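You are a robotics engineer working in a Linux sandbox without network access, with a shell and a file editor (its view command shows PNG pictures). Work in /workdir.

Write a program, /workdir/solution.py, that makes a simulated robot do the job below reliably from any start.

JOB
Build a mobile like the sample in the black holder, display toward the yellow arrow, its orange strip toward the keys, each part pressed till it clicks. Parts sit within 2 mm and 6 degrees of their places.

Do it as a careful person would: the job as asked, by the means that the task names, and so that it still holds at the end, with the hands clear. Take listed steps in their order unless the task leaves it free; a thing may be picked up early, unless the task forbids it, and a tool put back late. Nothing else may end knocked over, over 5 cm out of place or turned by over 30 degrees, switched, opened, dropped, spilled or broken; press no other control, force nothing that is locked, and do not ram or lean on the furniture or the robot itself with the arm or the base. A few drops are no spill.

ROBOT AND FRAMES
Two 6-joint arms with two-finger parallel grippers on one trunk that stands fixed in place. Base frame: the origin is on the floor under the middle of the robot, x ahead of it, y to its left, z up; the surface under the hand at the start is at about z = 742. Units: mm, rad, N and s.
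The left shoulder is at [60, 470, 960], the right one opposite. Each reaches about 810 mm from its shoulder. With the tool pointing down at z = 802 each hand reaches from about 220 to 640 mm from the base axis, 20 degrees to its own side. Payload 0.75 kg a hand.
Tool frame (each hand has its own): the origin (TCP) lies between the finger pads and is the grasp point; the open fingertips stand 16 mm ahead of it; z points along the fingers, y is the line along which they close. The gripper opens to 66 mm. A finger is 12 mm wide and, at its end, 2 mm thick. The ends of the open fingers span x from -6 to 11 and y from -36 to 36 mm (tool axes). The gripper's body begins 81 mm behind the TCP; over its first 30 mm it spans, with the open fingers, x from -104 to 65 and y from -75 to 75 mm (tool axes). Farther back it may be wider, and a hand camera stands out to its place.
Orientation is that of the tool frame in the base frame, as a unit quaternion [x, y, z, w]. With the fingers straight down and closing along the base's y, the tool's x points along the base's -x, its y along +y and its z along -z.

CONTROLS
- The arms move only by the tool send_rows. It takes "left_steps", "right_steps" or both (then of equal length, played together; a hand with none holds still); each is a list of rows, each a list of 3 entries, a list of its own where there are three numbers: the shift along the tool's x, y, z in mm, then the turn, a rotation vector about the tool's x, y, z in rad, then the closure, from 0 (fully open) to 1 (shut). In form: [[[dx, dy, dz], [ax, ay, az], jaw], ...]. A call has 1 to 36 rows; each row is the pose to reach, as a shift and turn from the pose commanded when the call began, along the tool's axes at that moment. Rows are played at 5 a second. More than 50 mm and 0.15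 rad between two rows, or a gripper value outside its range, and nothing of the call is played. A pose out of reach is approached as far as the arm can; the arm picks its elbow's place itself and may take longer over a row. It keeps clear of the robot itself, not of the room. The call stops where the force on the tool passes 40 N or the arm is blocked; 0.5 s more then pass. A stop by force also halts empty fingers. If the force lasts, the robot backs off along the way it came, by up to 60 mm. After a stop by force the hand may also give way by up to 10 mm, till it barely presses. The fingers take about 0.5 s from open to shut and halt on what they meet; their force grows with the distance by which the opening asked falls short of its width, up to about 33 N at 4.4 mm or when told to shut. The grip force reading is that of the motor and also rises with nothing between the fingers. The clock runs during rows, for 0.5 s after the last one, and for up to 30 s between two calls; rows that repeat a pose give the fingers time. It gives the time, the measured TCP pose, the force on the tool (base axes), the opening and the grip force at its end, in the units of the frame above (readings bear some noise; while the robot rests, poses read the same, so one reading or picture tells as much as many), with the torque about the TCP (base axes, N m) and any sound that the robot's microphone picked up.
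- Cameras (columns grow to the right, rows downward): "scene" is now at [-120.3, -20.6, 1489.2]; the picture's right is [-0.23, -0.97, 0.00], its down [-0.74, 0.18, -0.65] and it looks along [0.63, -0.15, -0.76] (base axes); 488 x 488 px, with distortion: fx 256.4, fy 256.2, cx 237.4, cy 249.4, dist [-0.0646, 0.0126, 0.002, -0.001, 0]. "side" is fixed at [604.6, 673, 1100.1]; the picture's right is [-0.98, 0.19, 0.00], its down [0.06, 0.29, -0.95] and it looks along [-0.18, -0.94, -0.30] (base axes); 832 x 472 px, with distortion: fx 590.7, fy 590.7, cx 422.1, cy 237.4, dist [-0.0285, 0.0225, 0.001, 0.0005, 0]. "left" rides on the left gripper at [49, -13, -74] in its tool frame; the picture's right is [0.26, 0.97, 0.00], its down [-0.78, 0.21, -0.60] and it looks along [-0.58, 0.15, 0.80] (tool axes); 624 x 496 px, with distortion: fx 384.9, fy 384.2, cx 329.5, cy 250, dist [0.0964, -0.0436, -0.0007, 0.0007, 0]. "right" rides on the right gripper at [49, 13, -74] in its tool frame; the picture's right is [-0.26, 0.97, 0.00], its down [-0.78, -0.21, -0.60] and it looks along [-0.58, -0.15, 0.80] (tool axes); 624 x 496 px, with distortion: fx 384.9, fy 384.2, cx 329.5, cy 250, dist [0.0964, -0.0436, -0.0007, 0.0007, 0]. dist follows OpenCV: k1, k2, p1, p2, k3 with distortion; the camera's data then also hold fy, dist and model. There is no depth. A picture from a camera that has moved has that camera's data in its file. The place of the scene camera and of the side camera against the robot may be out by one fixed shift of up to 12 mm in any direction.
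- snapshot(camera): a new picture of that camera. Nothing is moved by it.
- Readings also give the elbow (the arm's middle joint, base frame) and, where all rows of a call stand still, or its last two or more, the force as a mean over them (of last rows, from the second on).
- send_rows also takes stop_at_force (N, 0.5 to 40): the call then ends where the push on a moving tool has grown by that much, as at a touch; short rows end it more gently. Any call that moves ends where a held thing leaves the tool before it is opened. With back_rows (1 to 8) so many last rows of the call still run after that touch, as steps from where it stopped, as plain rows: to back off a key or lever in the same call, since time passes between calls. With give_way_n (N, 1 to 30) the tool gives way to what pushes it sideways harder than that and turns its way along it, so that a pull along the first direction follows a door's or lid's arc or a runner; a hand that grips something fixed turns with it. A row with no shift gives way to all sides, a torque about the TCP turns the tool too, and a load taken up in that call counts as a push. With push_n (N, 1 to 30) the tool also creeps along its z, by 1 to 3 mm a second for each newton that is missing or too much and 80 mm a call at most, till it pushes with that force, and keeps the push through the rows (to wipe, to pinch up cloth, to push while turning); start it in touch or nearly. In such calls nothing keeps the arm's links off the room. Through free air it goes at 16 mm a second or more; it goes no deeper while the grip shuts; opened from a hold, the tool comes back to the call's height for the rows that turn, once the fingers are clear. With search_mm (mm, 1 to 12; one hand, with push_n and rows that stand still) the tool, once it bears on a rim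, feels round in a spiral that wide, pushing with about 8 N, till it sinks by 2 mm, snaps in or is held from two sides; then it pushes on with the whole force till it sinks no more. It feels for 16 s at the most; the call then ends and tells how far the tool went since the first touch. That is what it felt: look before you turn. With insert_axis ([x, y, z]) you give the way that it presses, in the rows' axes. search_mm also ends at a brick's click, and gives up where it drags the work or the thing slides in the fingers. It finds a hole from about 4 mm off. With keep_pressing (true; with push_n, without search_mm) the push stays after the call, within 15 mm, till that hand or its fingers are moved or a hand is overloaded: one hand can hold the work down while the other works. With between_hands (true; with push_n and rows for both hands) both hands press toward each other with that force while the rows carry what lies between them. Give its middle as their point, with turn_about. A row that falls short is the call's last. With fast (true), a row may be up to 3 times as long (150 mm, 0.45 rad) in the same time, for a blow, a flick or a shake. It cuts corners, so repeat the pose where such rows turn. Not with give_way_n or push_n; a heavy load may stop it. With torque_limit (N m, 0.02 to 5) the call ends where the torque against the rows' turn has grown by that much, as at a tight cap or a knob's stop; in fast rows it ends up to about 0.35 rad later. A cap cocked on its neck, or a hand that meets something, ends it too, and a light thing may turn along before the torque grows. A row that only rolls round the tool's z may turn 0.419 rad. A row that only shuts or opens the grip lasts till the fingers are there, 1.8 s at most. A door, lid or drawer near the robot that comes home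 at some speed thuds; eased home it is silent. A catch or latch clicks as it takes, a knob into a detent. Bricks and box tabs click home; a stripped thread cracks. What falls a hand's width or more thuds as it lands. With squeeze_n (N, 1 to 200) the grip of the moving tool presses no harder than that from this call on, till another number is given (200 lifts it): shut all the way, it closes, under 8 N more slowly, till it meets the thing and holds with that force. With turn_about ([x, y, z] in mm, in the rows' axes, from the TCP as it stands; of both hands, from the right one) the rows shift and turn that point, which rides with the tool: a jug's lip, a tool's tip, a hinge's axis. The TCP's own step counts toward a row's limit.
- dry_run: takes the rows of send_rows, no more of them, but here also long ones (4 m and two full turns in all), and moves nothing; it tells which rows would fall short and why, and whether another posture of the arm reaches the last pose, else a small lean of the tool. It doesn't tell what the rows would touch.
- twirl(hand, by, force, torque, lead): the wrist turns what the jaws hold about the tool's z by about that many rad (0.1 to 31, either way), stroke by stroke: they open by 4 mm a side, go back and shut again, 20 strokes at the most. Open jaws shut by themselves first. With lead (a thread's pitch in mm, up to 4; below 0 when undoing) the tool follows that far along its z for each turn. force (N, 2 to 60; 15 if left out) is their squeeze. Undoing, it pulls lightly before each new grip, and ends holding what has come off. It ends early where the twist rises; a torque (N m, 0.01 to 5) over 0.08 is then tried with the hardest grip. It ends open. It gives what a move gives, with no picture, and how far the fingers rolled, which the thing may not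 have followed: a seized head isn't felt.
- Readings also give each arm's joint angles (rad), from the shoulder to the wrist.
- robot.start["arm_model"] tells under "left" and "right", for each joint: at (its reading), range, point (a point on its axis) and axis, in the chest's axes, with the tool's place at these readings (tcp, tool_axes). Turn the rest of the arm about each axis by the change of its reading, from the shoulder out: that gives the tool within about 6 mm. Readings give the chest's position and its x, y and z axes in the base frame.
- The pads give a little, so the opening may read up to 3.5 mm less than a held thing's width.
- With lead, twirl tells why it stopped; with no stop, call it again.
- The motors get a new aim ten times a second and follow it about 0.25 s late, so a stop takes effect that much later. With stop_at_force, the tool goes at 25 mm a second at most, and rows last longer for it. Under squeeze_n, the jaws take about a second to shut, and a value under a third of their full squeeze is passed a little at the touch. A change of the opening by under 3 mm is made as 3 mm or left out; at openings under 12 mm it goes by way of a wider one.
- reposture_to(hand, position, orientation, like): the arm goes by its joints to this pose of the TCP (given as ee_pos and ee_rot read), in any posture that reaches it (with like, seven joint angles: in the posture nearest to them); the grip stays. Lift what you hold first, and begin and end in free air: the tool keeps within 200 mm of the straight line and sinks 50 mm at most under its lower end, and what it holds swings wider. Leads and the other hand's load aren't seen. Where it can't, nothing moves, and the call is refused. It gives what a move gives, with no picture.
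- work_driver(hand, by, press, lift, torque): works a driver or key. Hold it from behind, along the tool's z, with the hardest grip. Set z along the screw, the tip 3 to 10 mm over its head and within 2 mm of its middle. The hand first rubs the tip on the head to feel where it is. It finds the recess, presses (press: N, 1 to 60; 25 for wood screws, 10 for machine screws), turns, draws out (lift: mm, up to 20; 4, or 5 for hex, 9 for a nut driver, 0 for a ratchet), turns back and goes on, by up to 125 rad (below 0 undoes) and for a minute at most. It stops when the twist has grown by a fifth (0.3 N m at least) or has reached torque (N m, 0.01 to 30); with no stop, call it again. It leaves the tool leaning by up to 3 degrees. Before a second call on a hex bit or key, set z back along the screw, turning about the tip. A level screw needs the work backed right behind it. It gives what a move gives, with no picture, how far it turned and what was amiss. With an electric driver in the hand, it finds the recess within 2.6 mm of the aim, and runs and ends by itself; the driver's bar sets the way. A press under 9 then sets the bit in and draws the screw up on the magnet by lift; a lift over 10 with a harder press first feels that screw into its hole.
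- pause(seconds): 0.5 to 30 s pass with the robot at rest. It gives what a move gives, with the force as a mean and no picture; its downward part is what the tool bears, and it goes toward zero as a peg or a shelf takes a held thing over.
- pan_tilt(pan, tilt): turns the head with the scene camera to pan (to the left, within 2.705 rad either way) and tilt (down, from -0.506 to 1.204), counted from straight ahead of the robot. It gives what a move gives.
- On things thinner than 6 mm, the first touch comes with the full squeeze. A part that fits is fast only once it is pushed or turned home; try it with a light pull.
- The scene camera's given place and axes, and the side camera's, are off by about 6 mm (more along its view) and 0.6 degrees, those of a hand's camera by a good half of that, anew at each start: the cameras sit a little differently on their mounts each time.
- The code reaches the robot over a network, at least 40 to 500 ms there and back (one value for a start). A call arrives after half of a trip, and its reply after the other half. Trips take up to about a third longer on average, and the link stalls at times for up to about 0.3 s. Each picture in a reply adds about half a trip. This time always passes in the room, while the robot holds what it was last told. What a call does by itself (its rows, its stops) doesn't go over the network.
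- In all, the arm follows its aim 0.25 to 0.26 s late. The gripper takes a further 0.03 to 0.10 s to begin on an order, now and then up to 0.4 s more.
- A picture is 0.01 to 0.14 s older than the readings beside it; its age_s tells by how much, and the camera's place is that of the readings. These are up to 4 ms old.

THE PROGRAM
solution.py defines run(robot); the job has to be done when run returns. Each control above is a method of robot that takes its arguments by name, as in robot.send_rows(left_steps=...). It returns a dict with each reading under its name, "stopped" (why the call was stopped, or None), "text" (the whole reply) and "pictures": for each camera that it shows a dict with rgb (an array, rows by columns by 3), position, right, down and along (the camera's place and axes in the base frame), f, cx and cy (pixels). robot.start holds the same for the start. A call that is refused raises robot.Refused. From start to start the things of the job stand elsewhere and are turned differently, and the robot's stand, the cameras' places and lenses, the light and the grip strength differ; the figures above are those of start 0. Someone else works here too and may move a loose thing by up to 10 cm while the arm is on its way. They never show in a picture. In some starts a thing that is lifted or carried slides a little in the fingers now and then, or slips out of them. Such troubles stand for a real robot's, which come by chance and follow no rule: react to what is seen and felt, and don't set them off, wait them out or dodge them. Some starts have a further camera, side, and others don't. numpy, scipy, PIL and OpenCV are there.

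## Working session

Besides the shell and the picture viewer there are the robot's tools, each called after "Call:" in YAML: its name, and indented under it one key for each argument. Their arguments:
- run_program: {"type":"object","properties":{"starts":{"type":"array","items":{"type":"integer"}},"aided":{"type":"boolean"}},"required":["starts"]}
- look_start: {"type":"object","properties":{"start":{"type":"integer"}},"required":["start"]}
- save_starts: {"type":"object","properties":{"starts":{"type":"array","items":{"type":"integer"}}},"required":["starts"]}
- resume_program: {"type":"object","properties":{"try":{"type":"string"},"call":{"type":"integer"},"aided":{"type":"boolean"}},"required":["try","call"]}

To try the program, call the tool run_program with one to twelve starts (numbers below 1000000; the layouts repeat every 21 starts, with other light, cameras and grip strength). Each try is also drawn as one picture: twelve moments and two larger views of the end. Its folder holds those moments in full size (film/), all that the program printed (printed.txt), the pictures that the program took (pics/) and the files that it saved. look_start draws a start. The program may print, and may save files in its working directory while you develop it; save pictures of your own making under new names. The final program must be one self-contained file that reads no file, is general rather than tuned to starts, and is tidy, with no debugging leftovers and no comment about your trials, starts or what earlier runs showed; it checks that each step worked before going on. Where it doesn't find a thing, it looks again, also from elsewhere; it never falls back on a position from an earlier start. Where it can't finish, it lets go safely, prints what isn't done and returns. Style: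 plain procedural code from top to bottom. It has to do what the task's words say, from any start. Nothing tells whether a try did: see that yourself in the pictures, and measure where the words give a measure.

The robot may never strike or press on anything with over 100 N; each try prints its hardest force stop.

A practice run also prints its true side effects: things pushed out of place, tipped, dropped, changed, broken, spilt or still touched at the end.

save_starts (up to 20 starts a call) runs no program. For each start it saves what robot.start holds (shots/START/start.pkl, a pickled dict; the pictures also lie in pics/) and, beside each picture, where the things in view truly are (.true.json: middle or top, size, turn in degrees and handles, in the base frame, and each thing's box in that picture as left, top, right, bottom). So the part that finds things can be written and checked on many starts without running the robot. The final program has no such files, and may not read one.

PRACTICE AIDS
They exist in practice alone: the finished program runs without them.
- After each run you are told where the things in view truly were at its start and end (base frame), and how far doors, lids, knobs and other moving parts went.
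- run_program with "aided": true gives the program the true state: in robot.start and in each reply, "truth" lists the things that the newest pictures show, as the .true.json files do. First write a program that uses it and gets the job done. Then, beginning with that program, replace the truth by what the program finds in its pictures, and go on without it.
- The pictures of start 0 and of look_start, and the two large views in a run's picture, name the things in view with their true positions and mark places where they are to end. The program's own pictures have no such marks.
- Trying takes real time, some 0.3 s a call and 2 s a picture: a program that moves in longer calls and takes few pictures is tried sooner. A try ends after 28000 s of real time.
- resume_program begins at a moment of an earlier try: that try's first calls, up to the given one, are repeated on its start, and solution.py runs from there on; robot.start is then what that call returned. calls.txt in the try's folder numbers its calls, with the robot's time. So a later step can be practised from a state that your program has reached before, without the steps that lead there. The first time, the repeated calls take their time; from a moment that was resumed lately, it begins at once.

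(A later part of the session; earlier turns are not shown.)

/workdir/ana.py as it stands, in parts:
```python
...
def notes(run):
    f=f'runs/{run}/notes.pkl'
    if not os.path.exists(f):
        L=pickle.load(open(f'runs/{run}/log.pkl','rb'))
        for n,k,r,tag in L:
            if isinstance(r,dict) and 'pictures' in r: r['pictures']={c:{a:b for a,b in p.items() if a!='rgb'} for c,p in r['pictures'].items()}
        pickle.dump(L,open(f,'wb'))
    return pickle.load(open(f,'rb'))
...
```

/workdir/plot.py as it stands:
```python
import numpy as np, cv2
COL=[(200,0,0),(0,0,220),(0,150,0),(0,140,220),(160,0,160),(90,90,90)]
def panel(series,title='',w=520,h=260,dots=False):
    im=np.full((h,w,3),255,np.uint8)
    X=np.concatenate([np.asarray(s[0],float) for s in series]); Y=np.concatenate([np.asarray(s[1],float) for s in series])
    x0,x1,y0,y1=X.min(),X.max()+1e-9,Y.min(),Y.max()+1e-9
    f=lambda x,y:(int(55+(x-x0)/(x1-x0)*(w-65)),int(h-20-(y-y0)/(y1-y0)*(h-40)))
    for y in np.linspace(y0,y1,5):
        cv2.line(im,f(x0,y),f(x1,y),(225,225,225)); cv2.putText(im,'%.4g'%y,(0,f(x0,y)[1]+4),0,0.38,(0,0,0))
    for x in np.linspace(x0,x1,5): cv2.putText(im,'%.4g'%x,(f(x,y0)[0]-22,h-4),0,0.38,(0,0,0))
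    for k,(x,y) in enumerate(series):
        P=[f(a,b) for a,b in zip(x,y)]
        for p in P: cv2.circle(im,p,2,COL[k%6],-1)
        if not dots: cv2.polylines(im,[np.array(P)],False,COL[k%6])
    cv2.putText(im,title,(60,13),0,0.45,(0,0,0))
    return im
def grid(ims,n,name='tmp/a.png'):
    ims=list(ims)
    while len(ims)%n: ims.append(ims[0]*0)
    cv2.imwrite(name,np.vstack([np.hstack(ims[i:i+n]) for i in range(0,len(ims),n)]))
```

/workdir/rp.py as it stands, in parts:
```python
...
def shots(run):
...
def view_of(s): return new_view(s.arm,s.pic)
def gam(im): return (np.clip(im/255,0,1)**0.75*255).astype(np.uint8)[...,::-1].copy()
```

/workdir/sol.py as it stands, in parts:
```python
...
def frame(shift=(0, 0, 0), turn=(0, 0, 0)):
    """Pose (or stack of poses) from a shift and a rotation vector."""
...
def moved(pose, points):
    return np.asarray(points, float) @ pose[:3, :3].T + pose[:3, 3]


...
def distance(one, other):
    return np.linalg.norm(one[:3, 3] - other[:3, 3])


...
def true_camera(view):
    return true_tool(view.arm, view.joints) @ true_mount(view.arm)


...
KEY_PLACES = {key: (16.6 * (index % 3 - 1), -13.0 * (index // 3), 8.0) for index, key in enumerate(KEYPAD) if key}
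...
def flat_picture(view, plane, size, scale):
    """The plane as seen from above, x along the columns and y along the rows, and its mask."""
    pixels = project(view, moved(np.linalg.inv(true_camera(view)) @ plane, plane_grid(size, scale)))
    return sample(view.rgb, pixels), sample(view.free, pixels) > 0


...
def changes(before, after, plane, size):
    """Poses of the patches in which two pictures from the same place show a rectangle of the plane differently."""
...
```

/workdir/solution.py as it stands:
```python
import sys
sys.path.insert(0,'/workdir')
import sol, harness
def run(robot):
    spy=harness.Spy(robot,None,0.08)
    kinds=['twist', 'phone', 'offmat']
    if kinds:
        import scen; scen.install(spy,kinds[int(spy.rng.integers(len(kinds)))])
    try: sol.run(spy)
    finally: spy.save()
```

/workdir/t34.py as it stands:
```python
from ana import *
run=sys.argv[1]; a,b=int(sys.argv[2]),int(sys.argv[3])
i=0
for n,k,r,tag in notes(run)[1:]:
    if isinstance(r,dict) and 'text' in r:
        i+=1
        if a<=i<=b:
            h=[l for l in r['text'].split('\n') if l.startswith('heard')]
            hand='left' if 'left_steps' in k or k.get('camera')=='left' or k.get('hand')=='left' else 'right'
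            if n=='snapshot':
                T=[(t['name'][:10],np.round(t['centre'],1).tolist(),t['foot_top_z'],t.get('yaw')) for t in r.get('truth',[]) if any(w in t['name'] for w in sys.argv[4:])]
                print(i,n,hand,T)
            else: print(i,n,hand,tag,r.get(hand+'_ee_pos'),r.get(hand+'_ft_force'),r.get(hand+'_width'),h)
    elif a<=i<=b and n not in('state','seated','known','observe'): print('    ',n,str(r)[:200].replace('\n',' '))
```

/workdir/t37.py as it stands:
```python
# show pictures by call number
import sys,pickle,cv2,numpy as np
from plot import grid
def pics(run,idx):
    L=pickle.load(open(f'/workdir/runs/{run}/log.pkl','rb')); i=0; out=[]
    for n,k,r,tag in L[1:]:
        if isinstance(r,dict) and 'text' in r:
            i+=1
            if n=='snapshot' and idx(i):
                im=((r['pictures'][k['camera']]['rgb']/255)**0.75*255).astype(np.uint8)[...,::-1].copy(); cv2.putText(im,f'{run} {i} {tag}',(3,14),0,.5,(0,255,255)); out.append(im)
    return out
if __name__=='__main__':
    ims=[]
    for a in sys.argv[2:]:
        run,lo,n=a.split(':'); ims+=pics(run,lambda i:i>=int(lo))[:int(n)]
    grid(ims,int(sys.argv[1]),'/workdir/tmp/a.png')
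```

View /workdir/tmp/a.png

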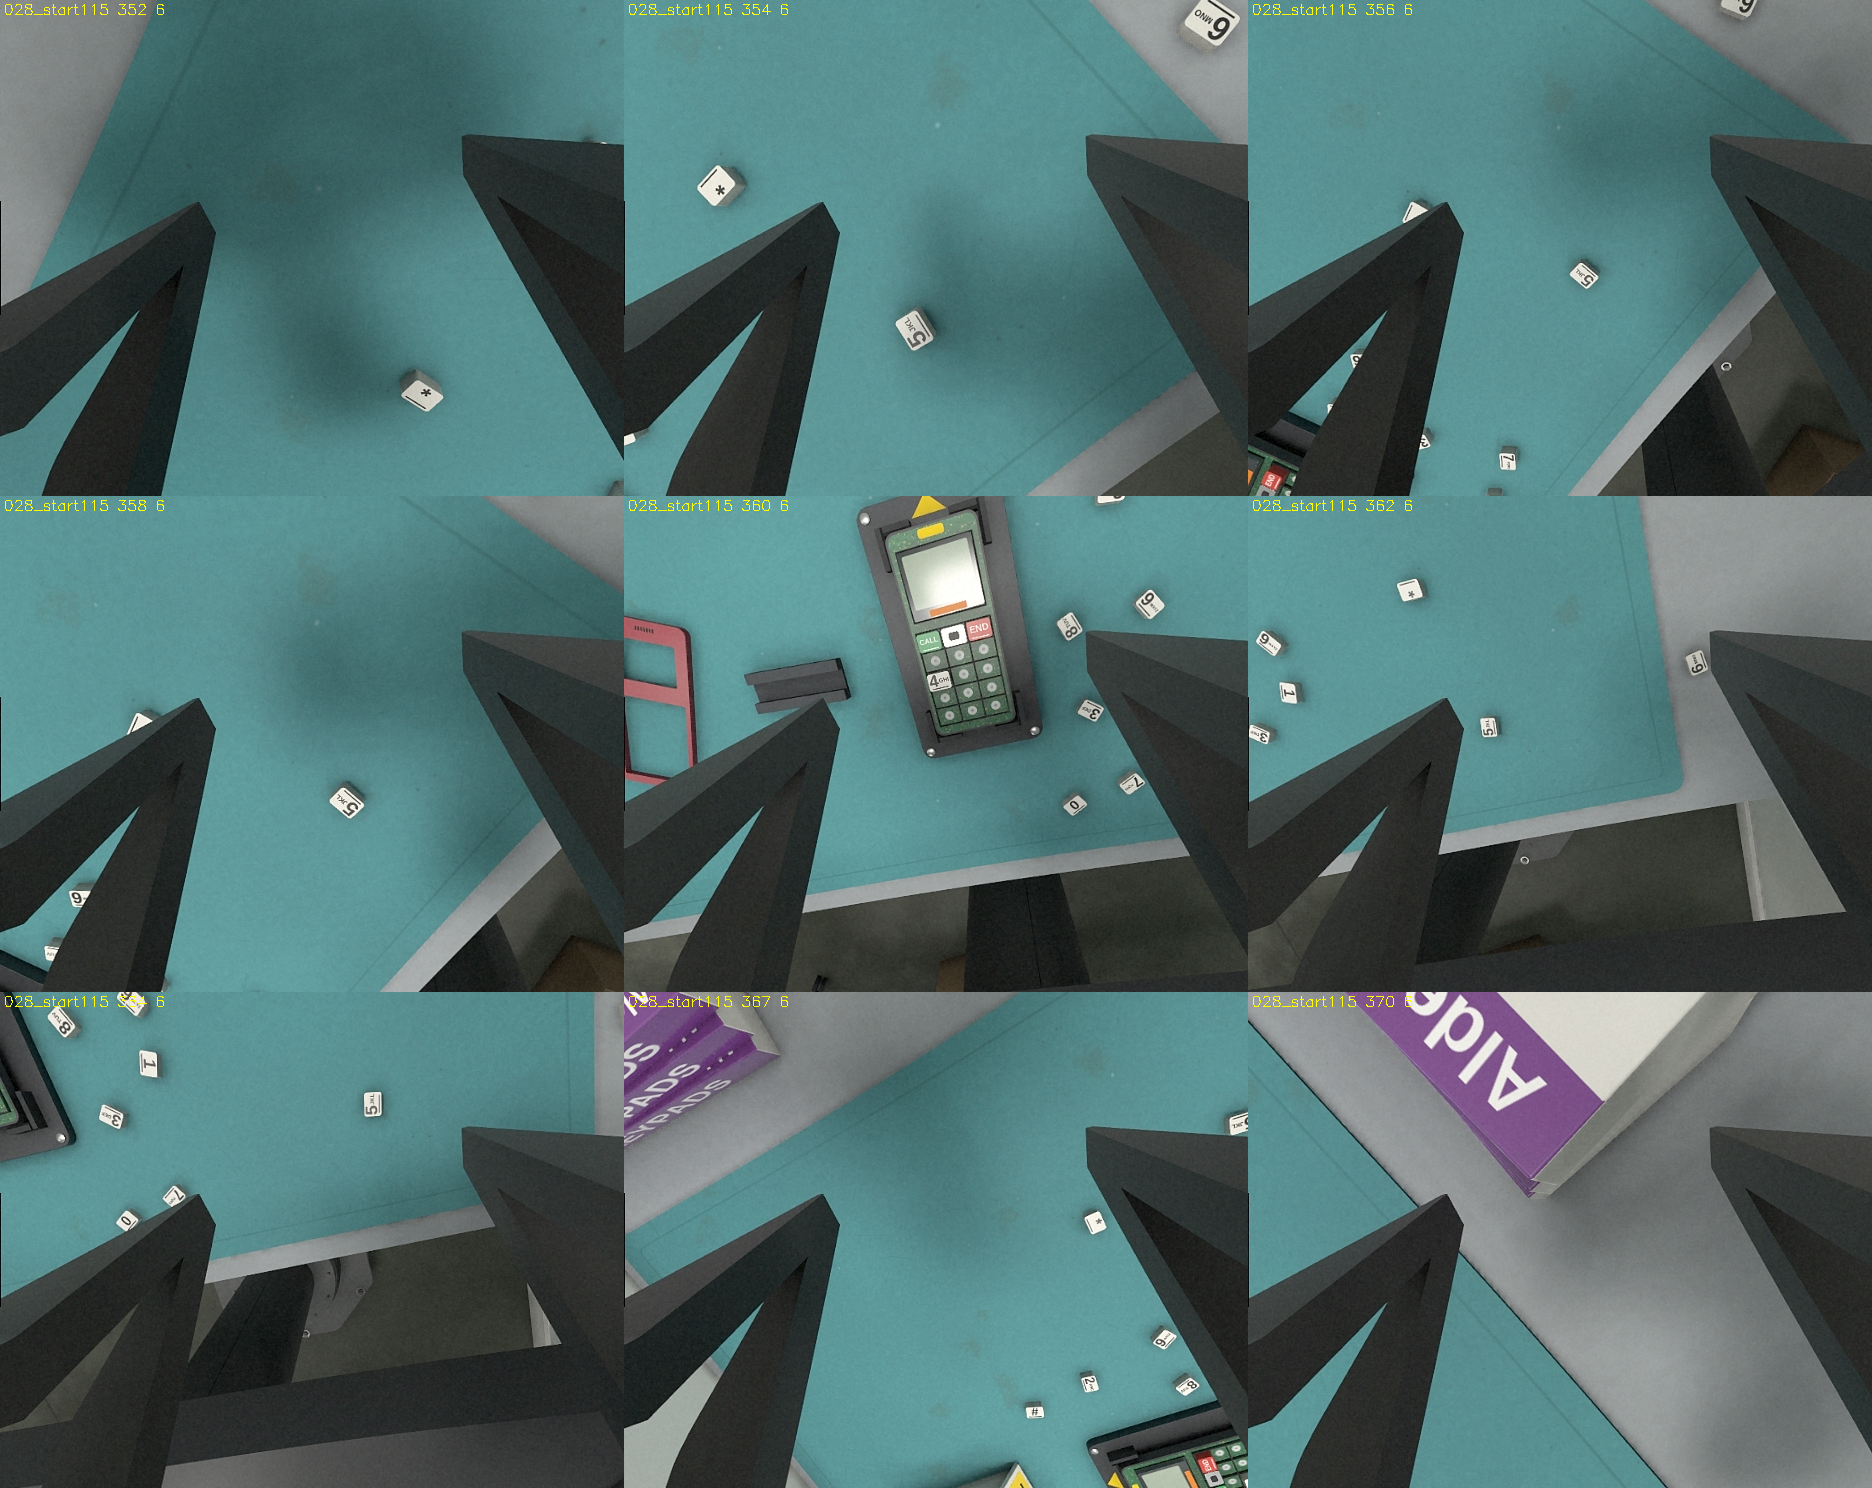

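```bash
cd /workdir && python t34.py 028_start116 750 795 three | grep -v "send_rows" | cut -c1-200; python t37.py 3 028_start116:745:9
```

```text
750 snapshot right [('three keyc', [466.0, -46.0, 808.0], [804.0, 811.0], -90.0)]
     load ('3', 0.9545457363128662, array([-0.4, -0.6,  0. ,  0. ,  0. ,  0. ]))
     phone (np.float64(1.0), np.int64(41))
     set_in ('3', np.float64(0.0), array([ 0.4, -0.1,  1.2,  0. ]), array([-0.1, -0.4, -1.2,  0. , -0. , -0. ]))
769 snapshot right [('three keyc', [464.0, -31.0, 771.0], [768.0, 775.0], -53.0)]
     phone (np.float64(0.25), np.int64(64))
771 snapshot right [('three keyc', [464.0, -31.0, 771.0], [768.0, 775.0], -53.0)]
     phone (np.float64(0.1978021978021978), np.int64(91))
773 snapshot right [('three keyc', [464.0, -31.0, 771.0], [768.0, 775.0], -53.0)]
     phone (np.float64(0.18681318681318682), np.int64(91))
775 snapshot right [('three keyc', [464.0, -31.0, 771.0], [768.0, 775.0], -53.0)]
     phone (np.float64(0.17525773195876287), np.int64(97))
777 snapshot right [('three keyc', [464.0, -31.0, 771.0], [768.0, 775.0], -53.0)]
     large ('cover', np.float64(1.0))
     phone (np.float64(0.18), np.int64(100))
     plan ('3 roll stray', 'right', False, np.float64(1.5707963267948966), np.float64(0.7578897679958443), array([-0. , -8.6, 16.9, -1.8, -1.8, -0.7]), array([[  1. ,  -0. ,   0. , 475.8],        [  0
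     grip ('3', array([-0.3, -0.2, -0.3, -0. ]), array([ 1.8,  0.2,  0.2, -0. ]), 0.0, np.float64(27.0))
791 reposture_to right 3 [470.7, -27.3, 822.4] [2.7, 1.0, -0.8] 66.0 []
793 snapshot right [('three keyc', [464.0, -31.0, 771.0], [768.0, 775.0], -53.0)]
     phone (np.float64(0.2328767123287671), np.int64(73))
     plan ('3 stray', 'left', False, np.float64(1.5707963267948966), np.float64(4.596319368307208), array([ 1.1,  9.7, 22.4,  1.9,  1.6, -0.9]), array([[  0.9,  -0.3,   0. , 489.8],        [  0.3,   0
```

View /workdir/tmp/a.png

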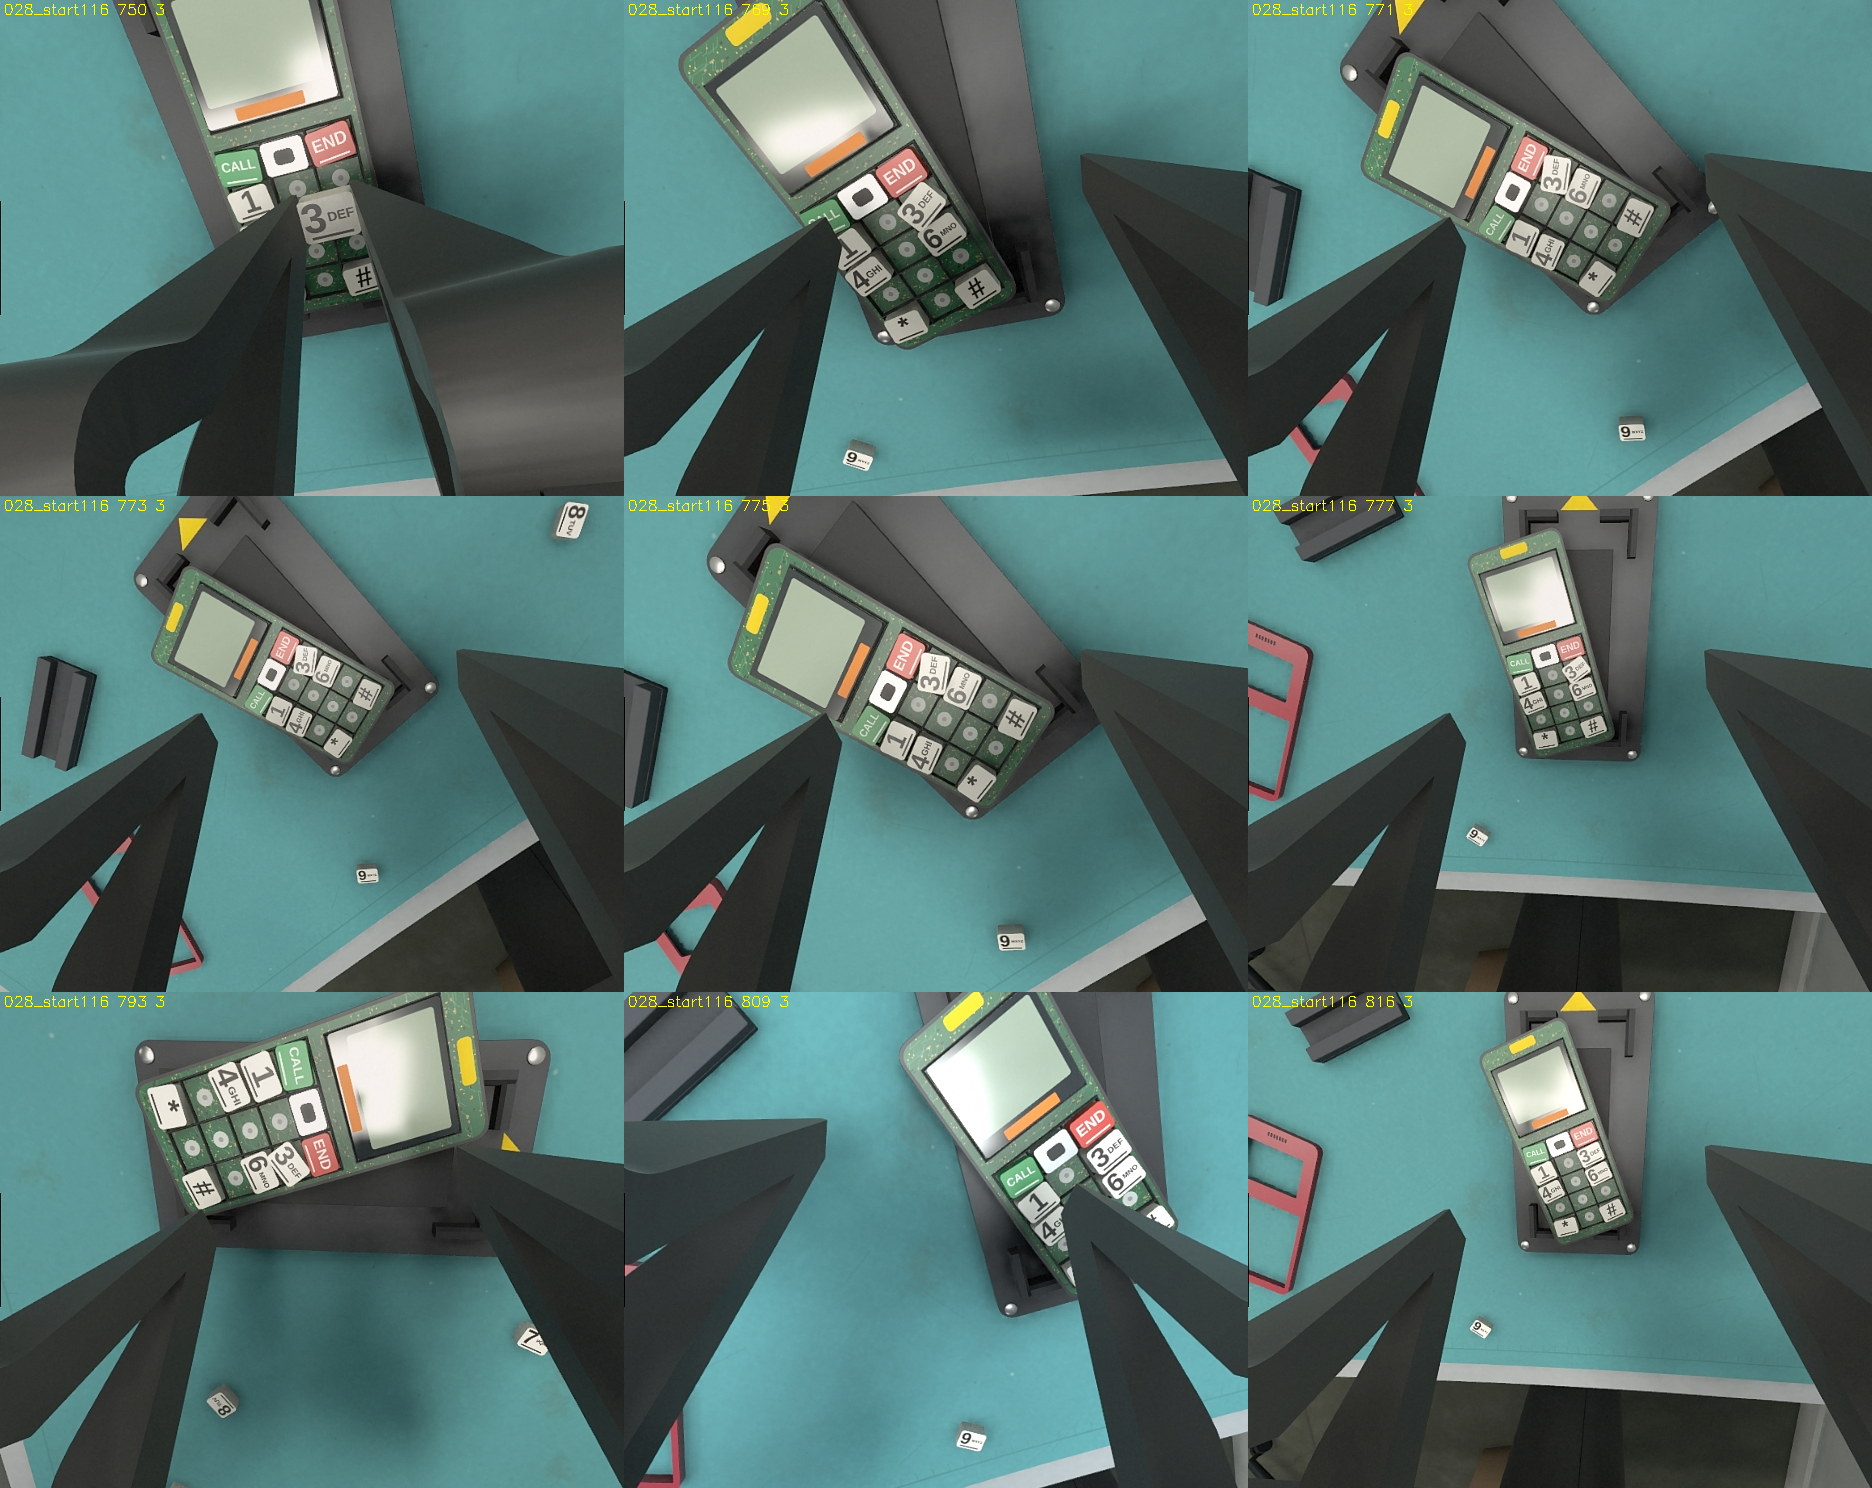

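```bash
cd /workdir && python t34.py 028_start116 750 769 three | cut -c1-200; python t34.py 028_start122 468 594 hash | grep -v send_rows | cut -c1-200
```

```text
750 snapshot right [('three keyc', [466.0, -46.0, 808.0], [804.0, 811.0], -90.0)]
     load ('3', 0.9545457363128662, array([-0.4, -0.6,  0. ,  0. ,  0. ,  0. ]))
     phone (np.float64(1.0), np.int64(41))
751 send_rows right 3 [462.2, -47.8, 796.1] [-1.0, -1.1, 1.4] 13.9 []
752 send_rows right 3 [461.6, -48.6, 789.4] [-4.7, -5.4, 1.4] 13.9 []
753 send_rows right 3 [464.8, -45.3, 789.1] [-0.9, -1.0, 2.7] 13.9 []
754 send_rows right 3 [464.9, -44.7, 788.3] [-2.1, -1.5, 5.1] 13.9 []
755 send_rows right 3 [463.2, -45.9, 784.1] [-4.7, -4.8, 3.3] 13.9 []
756 send_rows right 3 [463.2, -45.9, 784.1] [0.4, 2.4, 0.2] 13.9 []
757 send_rows right 3 [463.6, -45.8, 784.4] [1.6, 4.9, -0.1] 13.9 []
758 send_rows right 3 [462.4, -46.4, 784.0] [-1.8, -2.7, 0.9] 13.9 []
759 send_rows right 3 [463.1, -46.1, 783.8] [-3.1, -4.4, 2.9] 13.9 []
760 send_rows right 3 [463.0, -46.2, 783.8] [-3.0, -4.5, 2.7] 13.9 []
761 send_rows right 3 [463.2, -46.0, 783.7] [2.1, 3.4, 4.9] 13.9 []
762 send_rows right 3 [463.2, -46.0, 783.8] [-1.5, -1.3, 2.8] 13.9 []
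763 send_rows right 3 [463.3, -46.0, 783.5] [1.8, 3.4, 6.2] 13.9 []
764 send_rows right 3 [463.1, -46.2, 783.8] [-3.2, -2.9, 3.2] 13.9 []
     set_in ('3', np.float64(0.0), array([ 0.4, -0.1,  1.2,  0. ]), array([-0.1, -0.4, -1.2,  0. , -0. , -0. ]))
765 send_rows right 3 [463.5, -48.3, 782.7] [3.4, 4.2, 1.1] 20.6 []
766 send_rows right 3 [463.2, -48.6, 793.8] [0.5, 0.5, -3.2] 20.9 []
767 send_rows right 3 [463.5, -47.3, 816.7] [0.2, -0.8, -2.9] 65.8 []
768 send_rows right 3 [463.9, -45.2, 823.3] [1.3, 2.1, -0.8] 65.8 []
769 snapshot right [('three keyc', [464.0, -31.0, 771.0], [768.0, 775.0], -53.0)]
     phone (np.float64(0.25), np.int64(64))
469 reposture_to left # [368.0, -23.4, 830.2] [-2.8, 4.4, 0.5] 0.0 []
474 snapshot right [('hash keyca', [205.0, -40.0, 745.0], [742.0, 749.0], 77.0)]
     phone (np.float64(1.0), np.int64(118))
477 snapshot right [('hash keyca', [205.0, -40.0, 745.0], [742.0, 749.0], 77.0)]
     large ('cover', np.float64(0.9037037037037037))
     phone (np.float64(1.0), np.int64(118))
     plan ('# stray', 'left', False, np.float64(4.71238898038469), np.float64(0.03406396135566654), array([ 0. ,  4.2, 19.4,  2.1, -2.1,  0.2]), array([[  1. ,  -0. ,   0. , 449.3],        [  0. ,   1
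     grip ('#', array([ 0.3, -0.8,  0.2,  0. ]), array([ 0.3, -0.4, -0.8,  0. ]), 0.0, np.float64(27.0))
497 snapshot left [('hash keyca', [205.0, -40.0, 745.0], [742.0, 749.0], 77.0)]
     phone (np.float64(0.9655172413793104), np.int64(29))
502 snapshot right [('hash keyca', [205.0, -40.0, 745.0], [742.0, 749.0], 77.0)]
     large ('cover', np.float64(0.8235294117647058))
     phone (np.float64(1.0), np.int64(118))
     plan ('# stray', 'left', False, np.float64(4.71238898038469), np.float64(0.059617055796562304), array([ 0. ,  4.2, 19.4,  2.1, -2.1,  0.2]), array([[  1. ,  -0. ,   0. , 449.3],        [  0. ,   
     grip ('#', array([-0.3, -0.5,  0.1,  0. ]), array([ 0.8, -0.5, -0.2,  0. ]), 0.0, np.float64(27.0))
518 snapshot left [('hash keyca', [205.0, -40.0, 745.0], [742.0, 749.0], 77.0)]
     phone (np.float64(1.0), np.int64(36))
523 snapshot right [('hash keyca', [205.0, -40.0, 745.0], [742.0, 749.0], 77.0)]
     large ('cover', np.float64(0.8235294117647058))
     phone (np.float64(1.0), np.int64(118))
     plan ('# stray', 'right', False, np.float64(1.5707963267948966), np.float64(0.6085685404357848), array([-0. , -6.7, 18.1, -1.9, -1.9, -0.5]), array([[  1. ,  -0. ,   0. , 448.9],        [  0. ,  
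     grip ('#', array([ 0.9,  0.3,  1. , -0. ]), array([ 0.8,  0.2,  0.7, -0. ]), 0.0, np.float64(27.0))
540 snapshot left [('hash keyca', [205.0, -40.0, 745.0], [742.0, 749.0], 77.0)]
     phone None
545 snapshot right [('hash keyca', [205.0, -40.0, 745.0], [742.0, 749.0], 77.0)]
     large ('cover', np.float64(0.8419117647058824))
     phone (np.float64(1.0), np.int64(118))
547 snapshot right [('hash keyca', [205.0, -40.0, 745.0], [742.0, 749.0], 77.0)]
     phone (np.float64(1.0), np.int64(118))
549 snapshot right [('hash keyca', [205.0, -40.0, 745.0], [742.0, 749.0], 77.0)]
     large ('cover', np.float64(0.6838235294117647))
     phone (np.float64(1.0), np.int64(118))
     plan ('#', 'right', False, np.float64(1.5707963267948966), np.float64(2.8407608008668372), array([-1.3, -2.6, 19.8, -2.1, -1.7, -0.6]), array([[  0.2,  -1. ,   0. , 208.7],        [  1. ,   0.2, 
553 snapshot right [('hash keyca', [205.0, -40.0, 745.0], [742.0, 749.0], 77.0)]
     phone None
     grip ('#', array([ 0.2,  0.6, -0.4,  0. ]), array([-1.1, -1.4, -1.3,  0. ]), 0.0, np.float64(24.67679008956936))
561 reposture_to right # [210.1, -47.3, 799.3] [1.6, 3.0, -0.5] 65.9 []
563 snapshot right [('hash keyca', [211.0, -46.0, 745.0], [742.0, 749.0], 99.0)]
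     phone (np.float64(1.0), np.int64(118))
     plan ('#', 'right', False, np.float64(1.5707963267948966), np.float64(2.187051248386079), array([ 3.3, -6.8, 17.5, -1.4, -2.2, -0.5]), array([[ -0.2,  -1. ,   0. , 215.6],        [  1. ,  -0.2,  
566 snapshot right [('hash keyca', [211.0, -46.0, 745.0], [742.0, 749.0], 99.0)]
     phone None
     grip ('#', array([ 0.5,  0.8,  1.4, -0. ]), array([ 0.2,  0.8,  1.3, -0. ]), 15.9, np.float64(33.31013537231988))
577 snapshot right [('hash keyca', [461.0, -153.0, 777.0], [773.0, 780.0], -22.0)]
     load ('#', 0.9002586603164673, array([ 0.1, -1. ,  0. , -0. , -0. , -0.4]))
     phone None
593 snapshot right [('hash keyca', [462.0, -151.0, 745.0], [742.0, 749.0], 1.0)]
     phone (np.float64(1.0), np.int64(118))
     plan ('#', 'right', True, np.float64(0.0), np.float64(0.16832134139801286), array([-3. ,  0. , 19.7,  3.1,  0. , -0.1]), array([[   1. ,   -0. ,    0. ,  467.3],        [   0. ,    1. ,    0. , -
```

```bash
cd /workdir && cat > t71.py <<'E'
# overview differences at every repeat of the overview
from rp import *
import glob
ims=[]
for run in sys.argv[1:]:
    S=[s for s in shots(run) if hasattr(s,'places') and 'body' in s.places]; prev=None
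    for a,s in enumerate(S):
        if s.load is not None: continue
        v=view_of(s); B=frame(s.places['body'][:3],Z*s.places['body'][3])
        if abs(distance(true_camera(v),B)-270)>12 or B[2,3]<750: continue
        if prev and prev[0].hand==s.hand and abs(prev[1].joints-v.joints).max()<0.03 and (prev[0].tag==s.tag or s.i-prev[0].i<90):
            prev[1].arm=v.arm; pl=B@frame(Z*12)
            sp=changes(prev[1],v,pl,(105,185))
            if prev[0].tag!=s.tag and len(prev)==2 or prev[0].tag==s.tag:
                o=[gam(flat_picture(w,pl,(210,370),2)[0]) for w in (prev[1],v)]
                for q in sp: c=moved(np.linalg.inv(pl),q[:3,3])[:2]*2+(105,185); cv2.circle(o[1],tuple(c.astype(int).tolist()),22,(255,0,255),1)
                im=np.hstack(o)[::-1].copy(); cv2.putText(im,f'{run[-3:]} {prev[0].i} {s.i} {s.tag}',(3,14),0,.5,(0,255,255))
                if sp: ims.append(im)
        prev=(s,v)
grid(ims[:20],5,'tmp/a.png'); print(len(ims))
E
python t37.py 3 028_start122:440:1 028_start122:474:2; OPENBLAS_NUM_THREADS=1 python t34.py 028_start122 425 455 hash | grep snapshot
```

```text
435 snapshot right [('hash keyca', [446.0, 33.0, 745.0], [742.0, 749.0], -164.0)]
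453 snapshot right [('hash keyca', [446.0, 33.0, 745.0], [742.0, 749.0], -164.0)]
```

View /workdir/tmp/a.png

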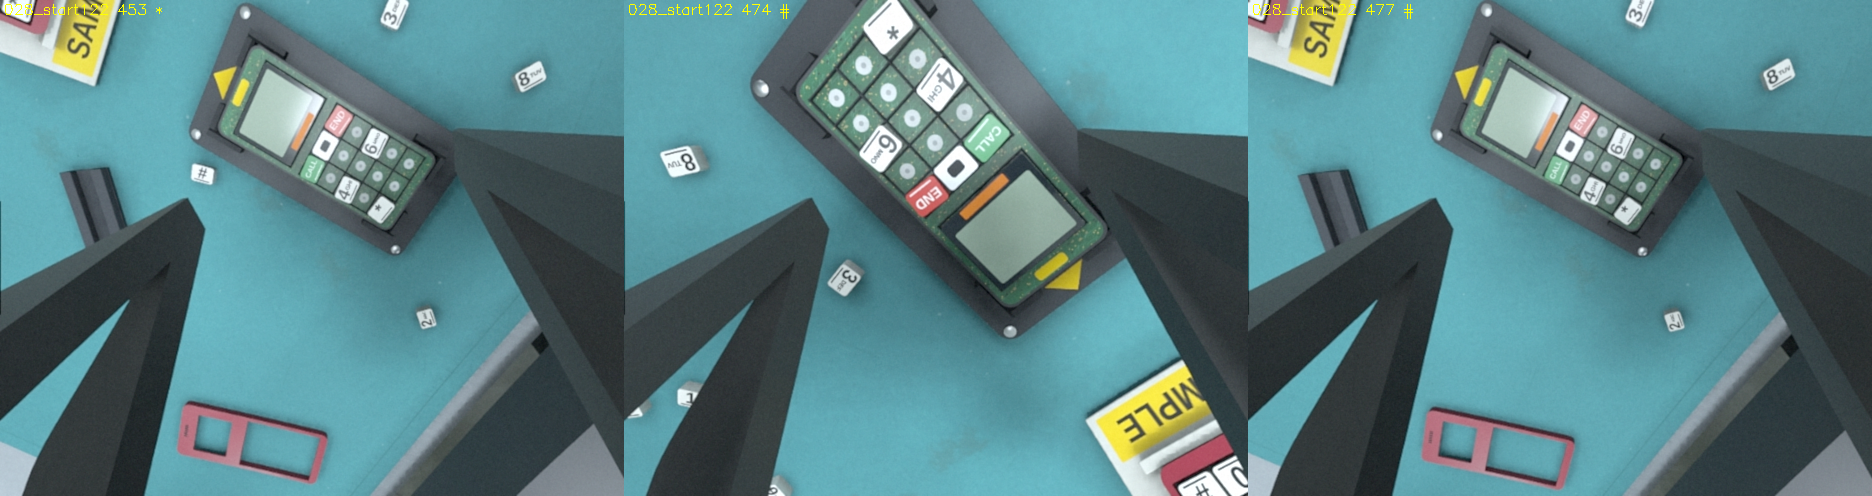

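```bash
cd /workdir && cat > t72.py <<'E'
from ana import *
A=[]
for run in sys.argv[1:]:
    N=notes(run); S=[]; mark=None
    for n,k,r,tag in N:
        if n=='state':
            S.append((r[1],r[4]))
            if mark and len(S)==mark[0]+2:
                a,b,c=S[mark[0]-1][0],S[mark[0]][0],S[mark[0]+1][0]
                if S[mark[0]+1][1] is None:
                    ax=a[:3,1]; A.append((run[-9:],mark[1],mark[2],mark[3],(b-a)[:3,3]@ax,(b-a)[2,3],(c-a)[:3,3]@ax))
                mark=None
        if n=='set_in' and r[0] in KEY_PLACES: mark=(len(S),r[0],float(r[1]),k['n'])
for name,sel in (('touch',[a for a in A if a[2]==0]),('drop',[a for a in A if a[2]>0])):
    D=np.array([a[4:] for a in sel]); print(name,len(sel)); print(np.percentile(abs(D),[50,90,97,99,100],axis=0).T)
    for a in sorted(sel,key=lambda a:-max(abs(a[4]),abs(a[6])))[:8]: print(a[:4],np.array(a[4:]))
E
OPENBLAS_NUM_THREADS=1 python t72.py $(cd runs; ls -d 028_* 027_*)
```

```text
touch 216
[[0.7 1.8 2.4 2.7 3.4]
 [0.9 2.1 2.9 3.3 4.3]
 [0.7 1.7 2.7 3.5 4.2]]
('_start104', '*', 0.0, 459) [-2.  -3.4 -4.2]
('_start111', '#', 0.0, 543) [ 3.4 -0.5  3.7]
('_start122', '*', 0.0, 429) [ 3.  -2.8  3.5]
('_start111', 'call', 0.0, 286) [-1.5 -1.5 -3.2]
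('_start117', '1', 0.0, 544) [-0.5 -0.7 -2.9]
('_start115', '5', 0.0, 989) [-0.  -0.9  2.7]
('_start115', '*', 0.0, 487) [-2.6 -1.4 -2.7]
('_start110', '1', 0.0, 734) [-2.7 -2.1 -1.9]
drop 70
[[ 0.5  1.4  1.7  1.9  2.1]
 [ 0.2  0.8  1.7 11.2 31.9]
 [ 0.8  2.2  2.8  3.2  4.2]]
('_start117', 'end', 3.75, 272) [-1.4  0.2 -4.2]
('_start107', '8', 4.5, 823) [1.3 0.  2.8]
('_start106', '2', 3.75, 903) [ 0.6 31.9 -2.8]
('_start116', '2', 4.0, 1508) [-0.2  0.3 -2.6]
('_start117', '5', 5.25, 781) [-1.1  0.2 -2.3]
('_start114', 'call', 3.25, 176) [-0.9 -0.1 -2.3]
('_start117', '9', 3.25, 716) [-0.1 -0.1  2.2]
('_start122', '8', 5.0, 1092) [-2.1  0.  -2.1]
```

```bash
cd /workdir; ls; wc -l src/*.py; cat build.py; cat ed.py
```

```text
__pycache__
ana.py
ba.py
bodyfit.py
build.py
calib0.py
dbg.py
dev.py
e1.py
ed.py
errfit.py
exp.py
harness.py
kin.py
pics
plot.py
refit.py
rp.py
runs
scen.py
shots
show.py
sol.py
solution.py
src
src_ctx3
src_ctx4
src_ctx5
src_ctx7a
start0
t1.py
t10.py
t11.py
t12.py
t13.py
t14.py
t15.py
t16.py
t17.py
t18.py
t19.py
t2.py
t20.py
t21.py
t22.py
t23.py
t24.py
t25.py
t26.py
t27.py
t3.py
t30.py
t31.py
t32.py
t33.py
t34.py
t35.py
t36.py
t37.py
t38.py
t39.py
t4.py
t40.py
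t41.py
t42.py
t43.py
t44.py
t45.py
t46.py
t47.py
t48.py
t49.py
t5.py
t50.py
t51.py
t52.py
t53.py
t54.py
t55.py
t56.py
t57.py
t58.py
t6.py
t60.py
t61.py
t62.py
t63.py
t64.py
t65.py
t66.py
t67.py
t68.py
t69.py
t7.py
t70.py
t71.py
t72.py
t8.py
t9.py
tmp
vis.py
  123 src/a_base.py
   98 src/b_models.py
  264 src/c_vision.py
   88 src/d_map.py
  303 src/e_motion.py
  361 src/f_survey.py
  465 src/g_assemble.py
 1702 total
import glob,re,sys,shutil,os
def source(): return ''.join(open(f).read() for f in sorted(glob.glob('/workdir/src/*.py'))).rstrip()+'\n'
def final():
    out=[]; indent=None
    for line in source().split('\n'):
        depth=len(line)-len(line.lstrip())
        if indent is not None and depth<=indent: indent=None
        if line.endswith('# dev-block'): indent=depth; continue
        if line.endswith('# dev'): continue
        out.append(line[4:] if indent is not None else line)
    return '\n'.join(out)
def dev(ck=None):
    open('/workdir/sol.py','w').write(source())
    open('/workdir/solution.py','w').write(f'''import sys
sys.path.insert(0,'/workdir')
import sol, harness
def run(robot):
    spy=harness.Spy(robot,{ck!r},{float(os.environ.get('INJECT',0))})
    kinds={os.environ.get('SCEN','').split()!r}
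    if kinds:
        import scen; scen.install(spy,kinds[int(spy.rng.integers(len(kinds)))])
    try: sol.run(spy)
    finally: spy.save()
''')
if __name__=='__main__':
    if sys.argv[1:]==['final']: open('/workdir/solution.py','w').write(final())
    else: dev(*sys.argv[1:])
def sub(f,a,b,n=1):
    import glob
    f=glob.glob(f'/workdir/src/{f}*.py')[0]; s=open(f).read(); assert a in s,(f,a); open(f,'w').write(s.replace(a,b,n))
```

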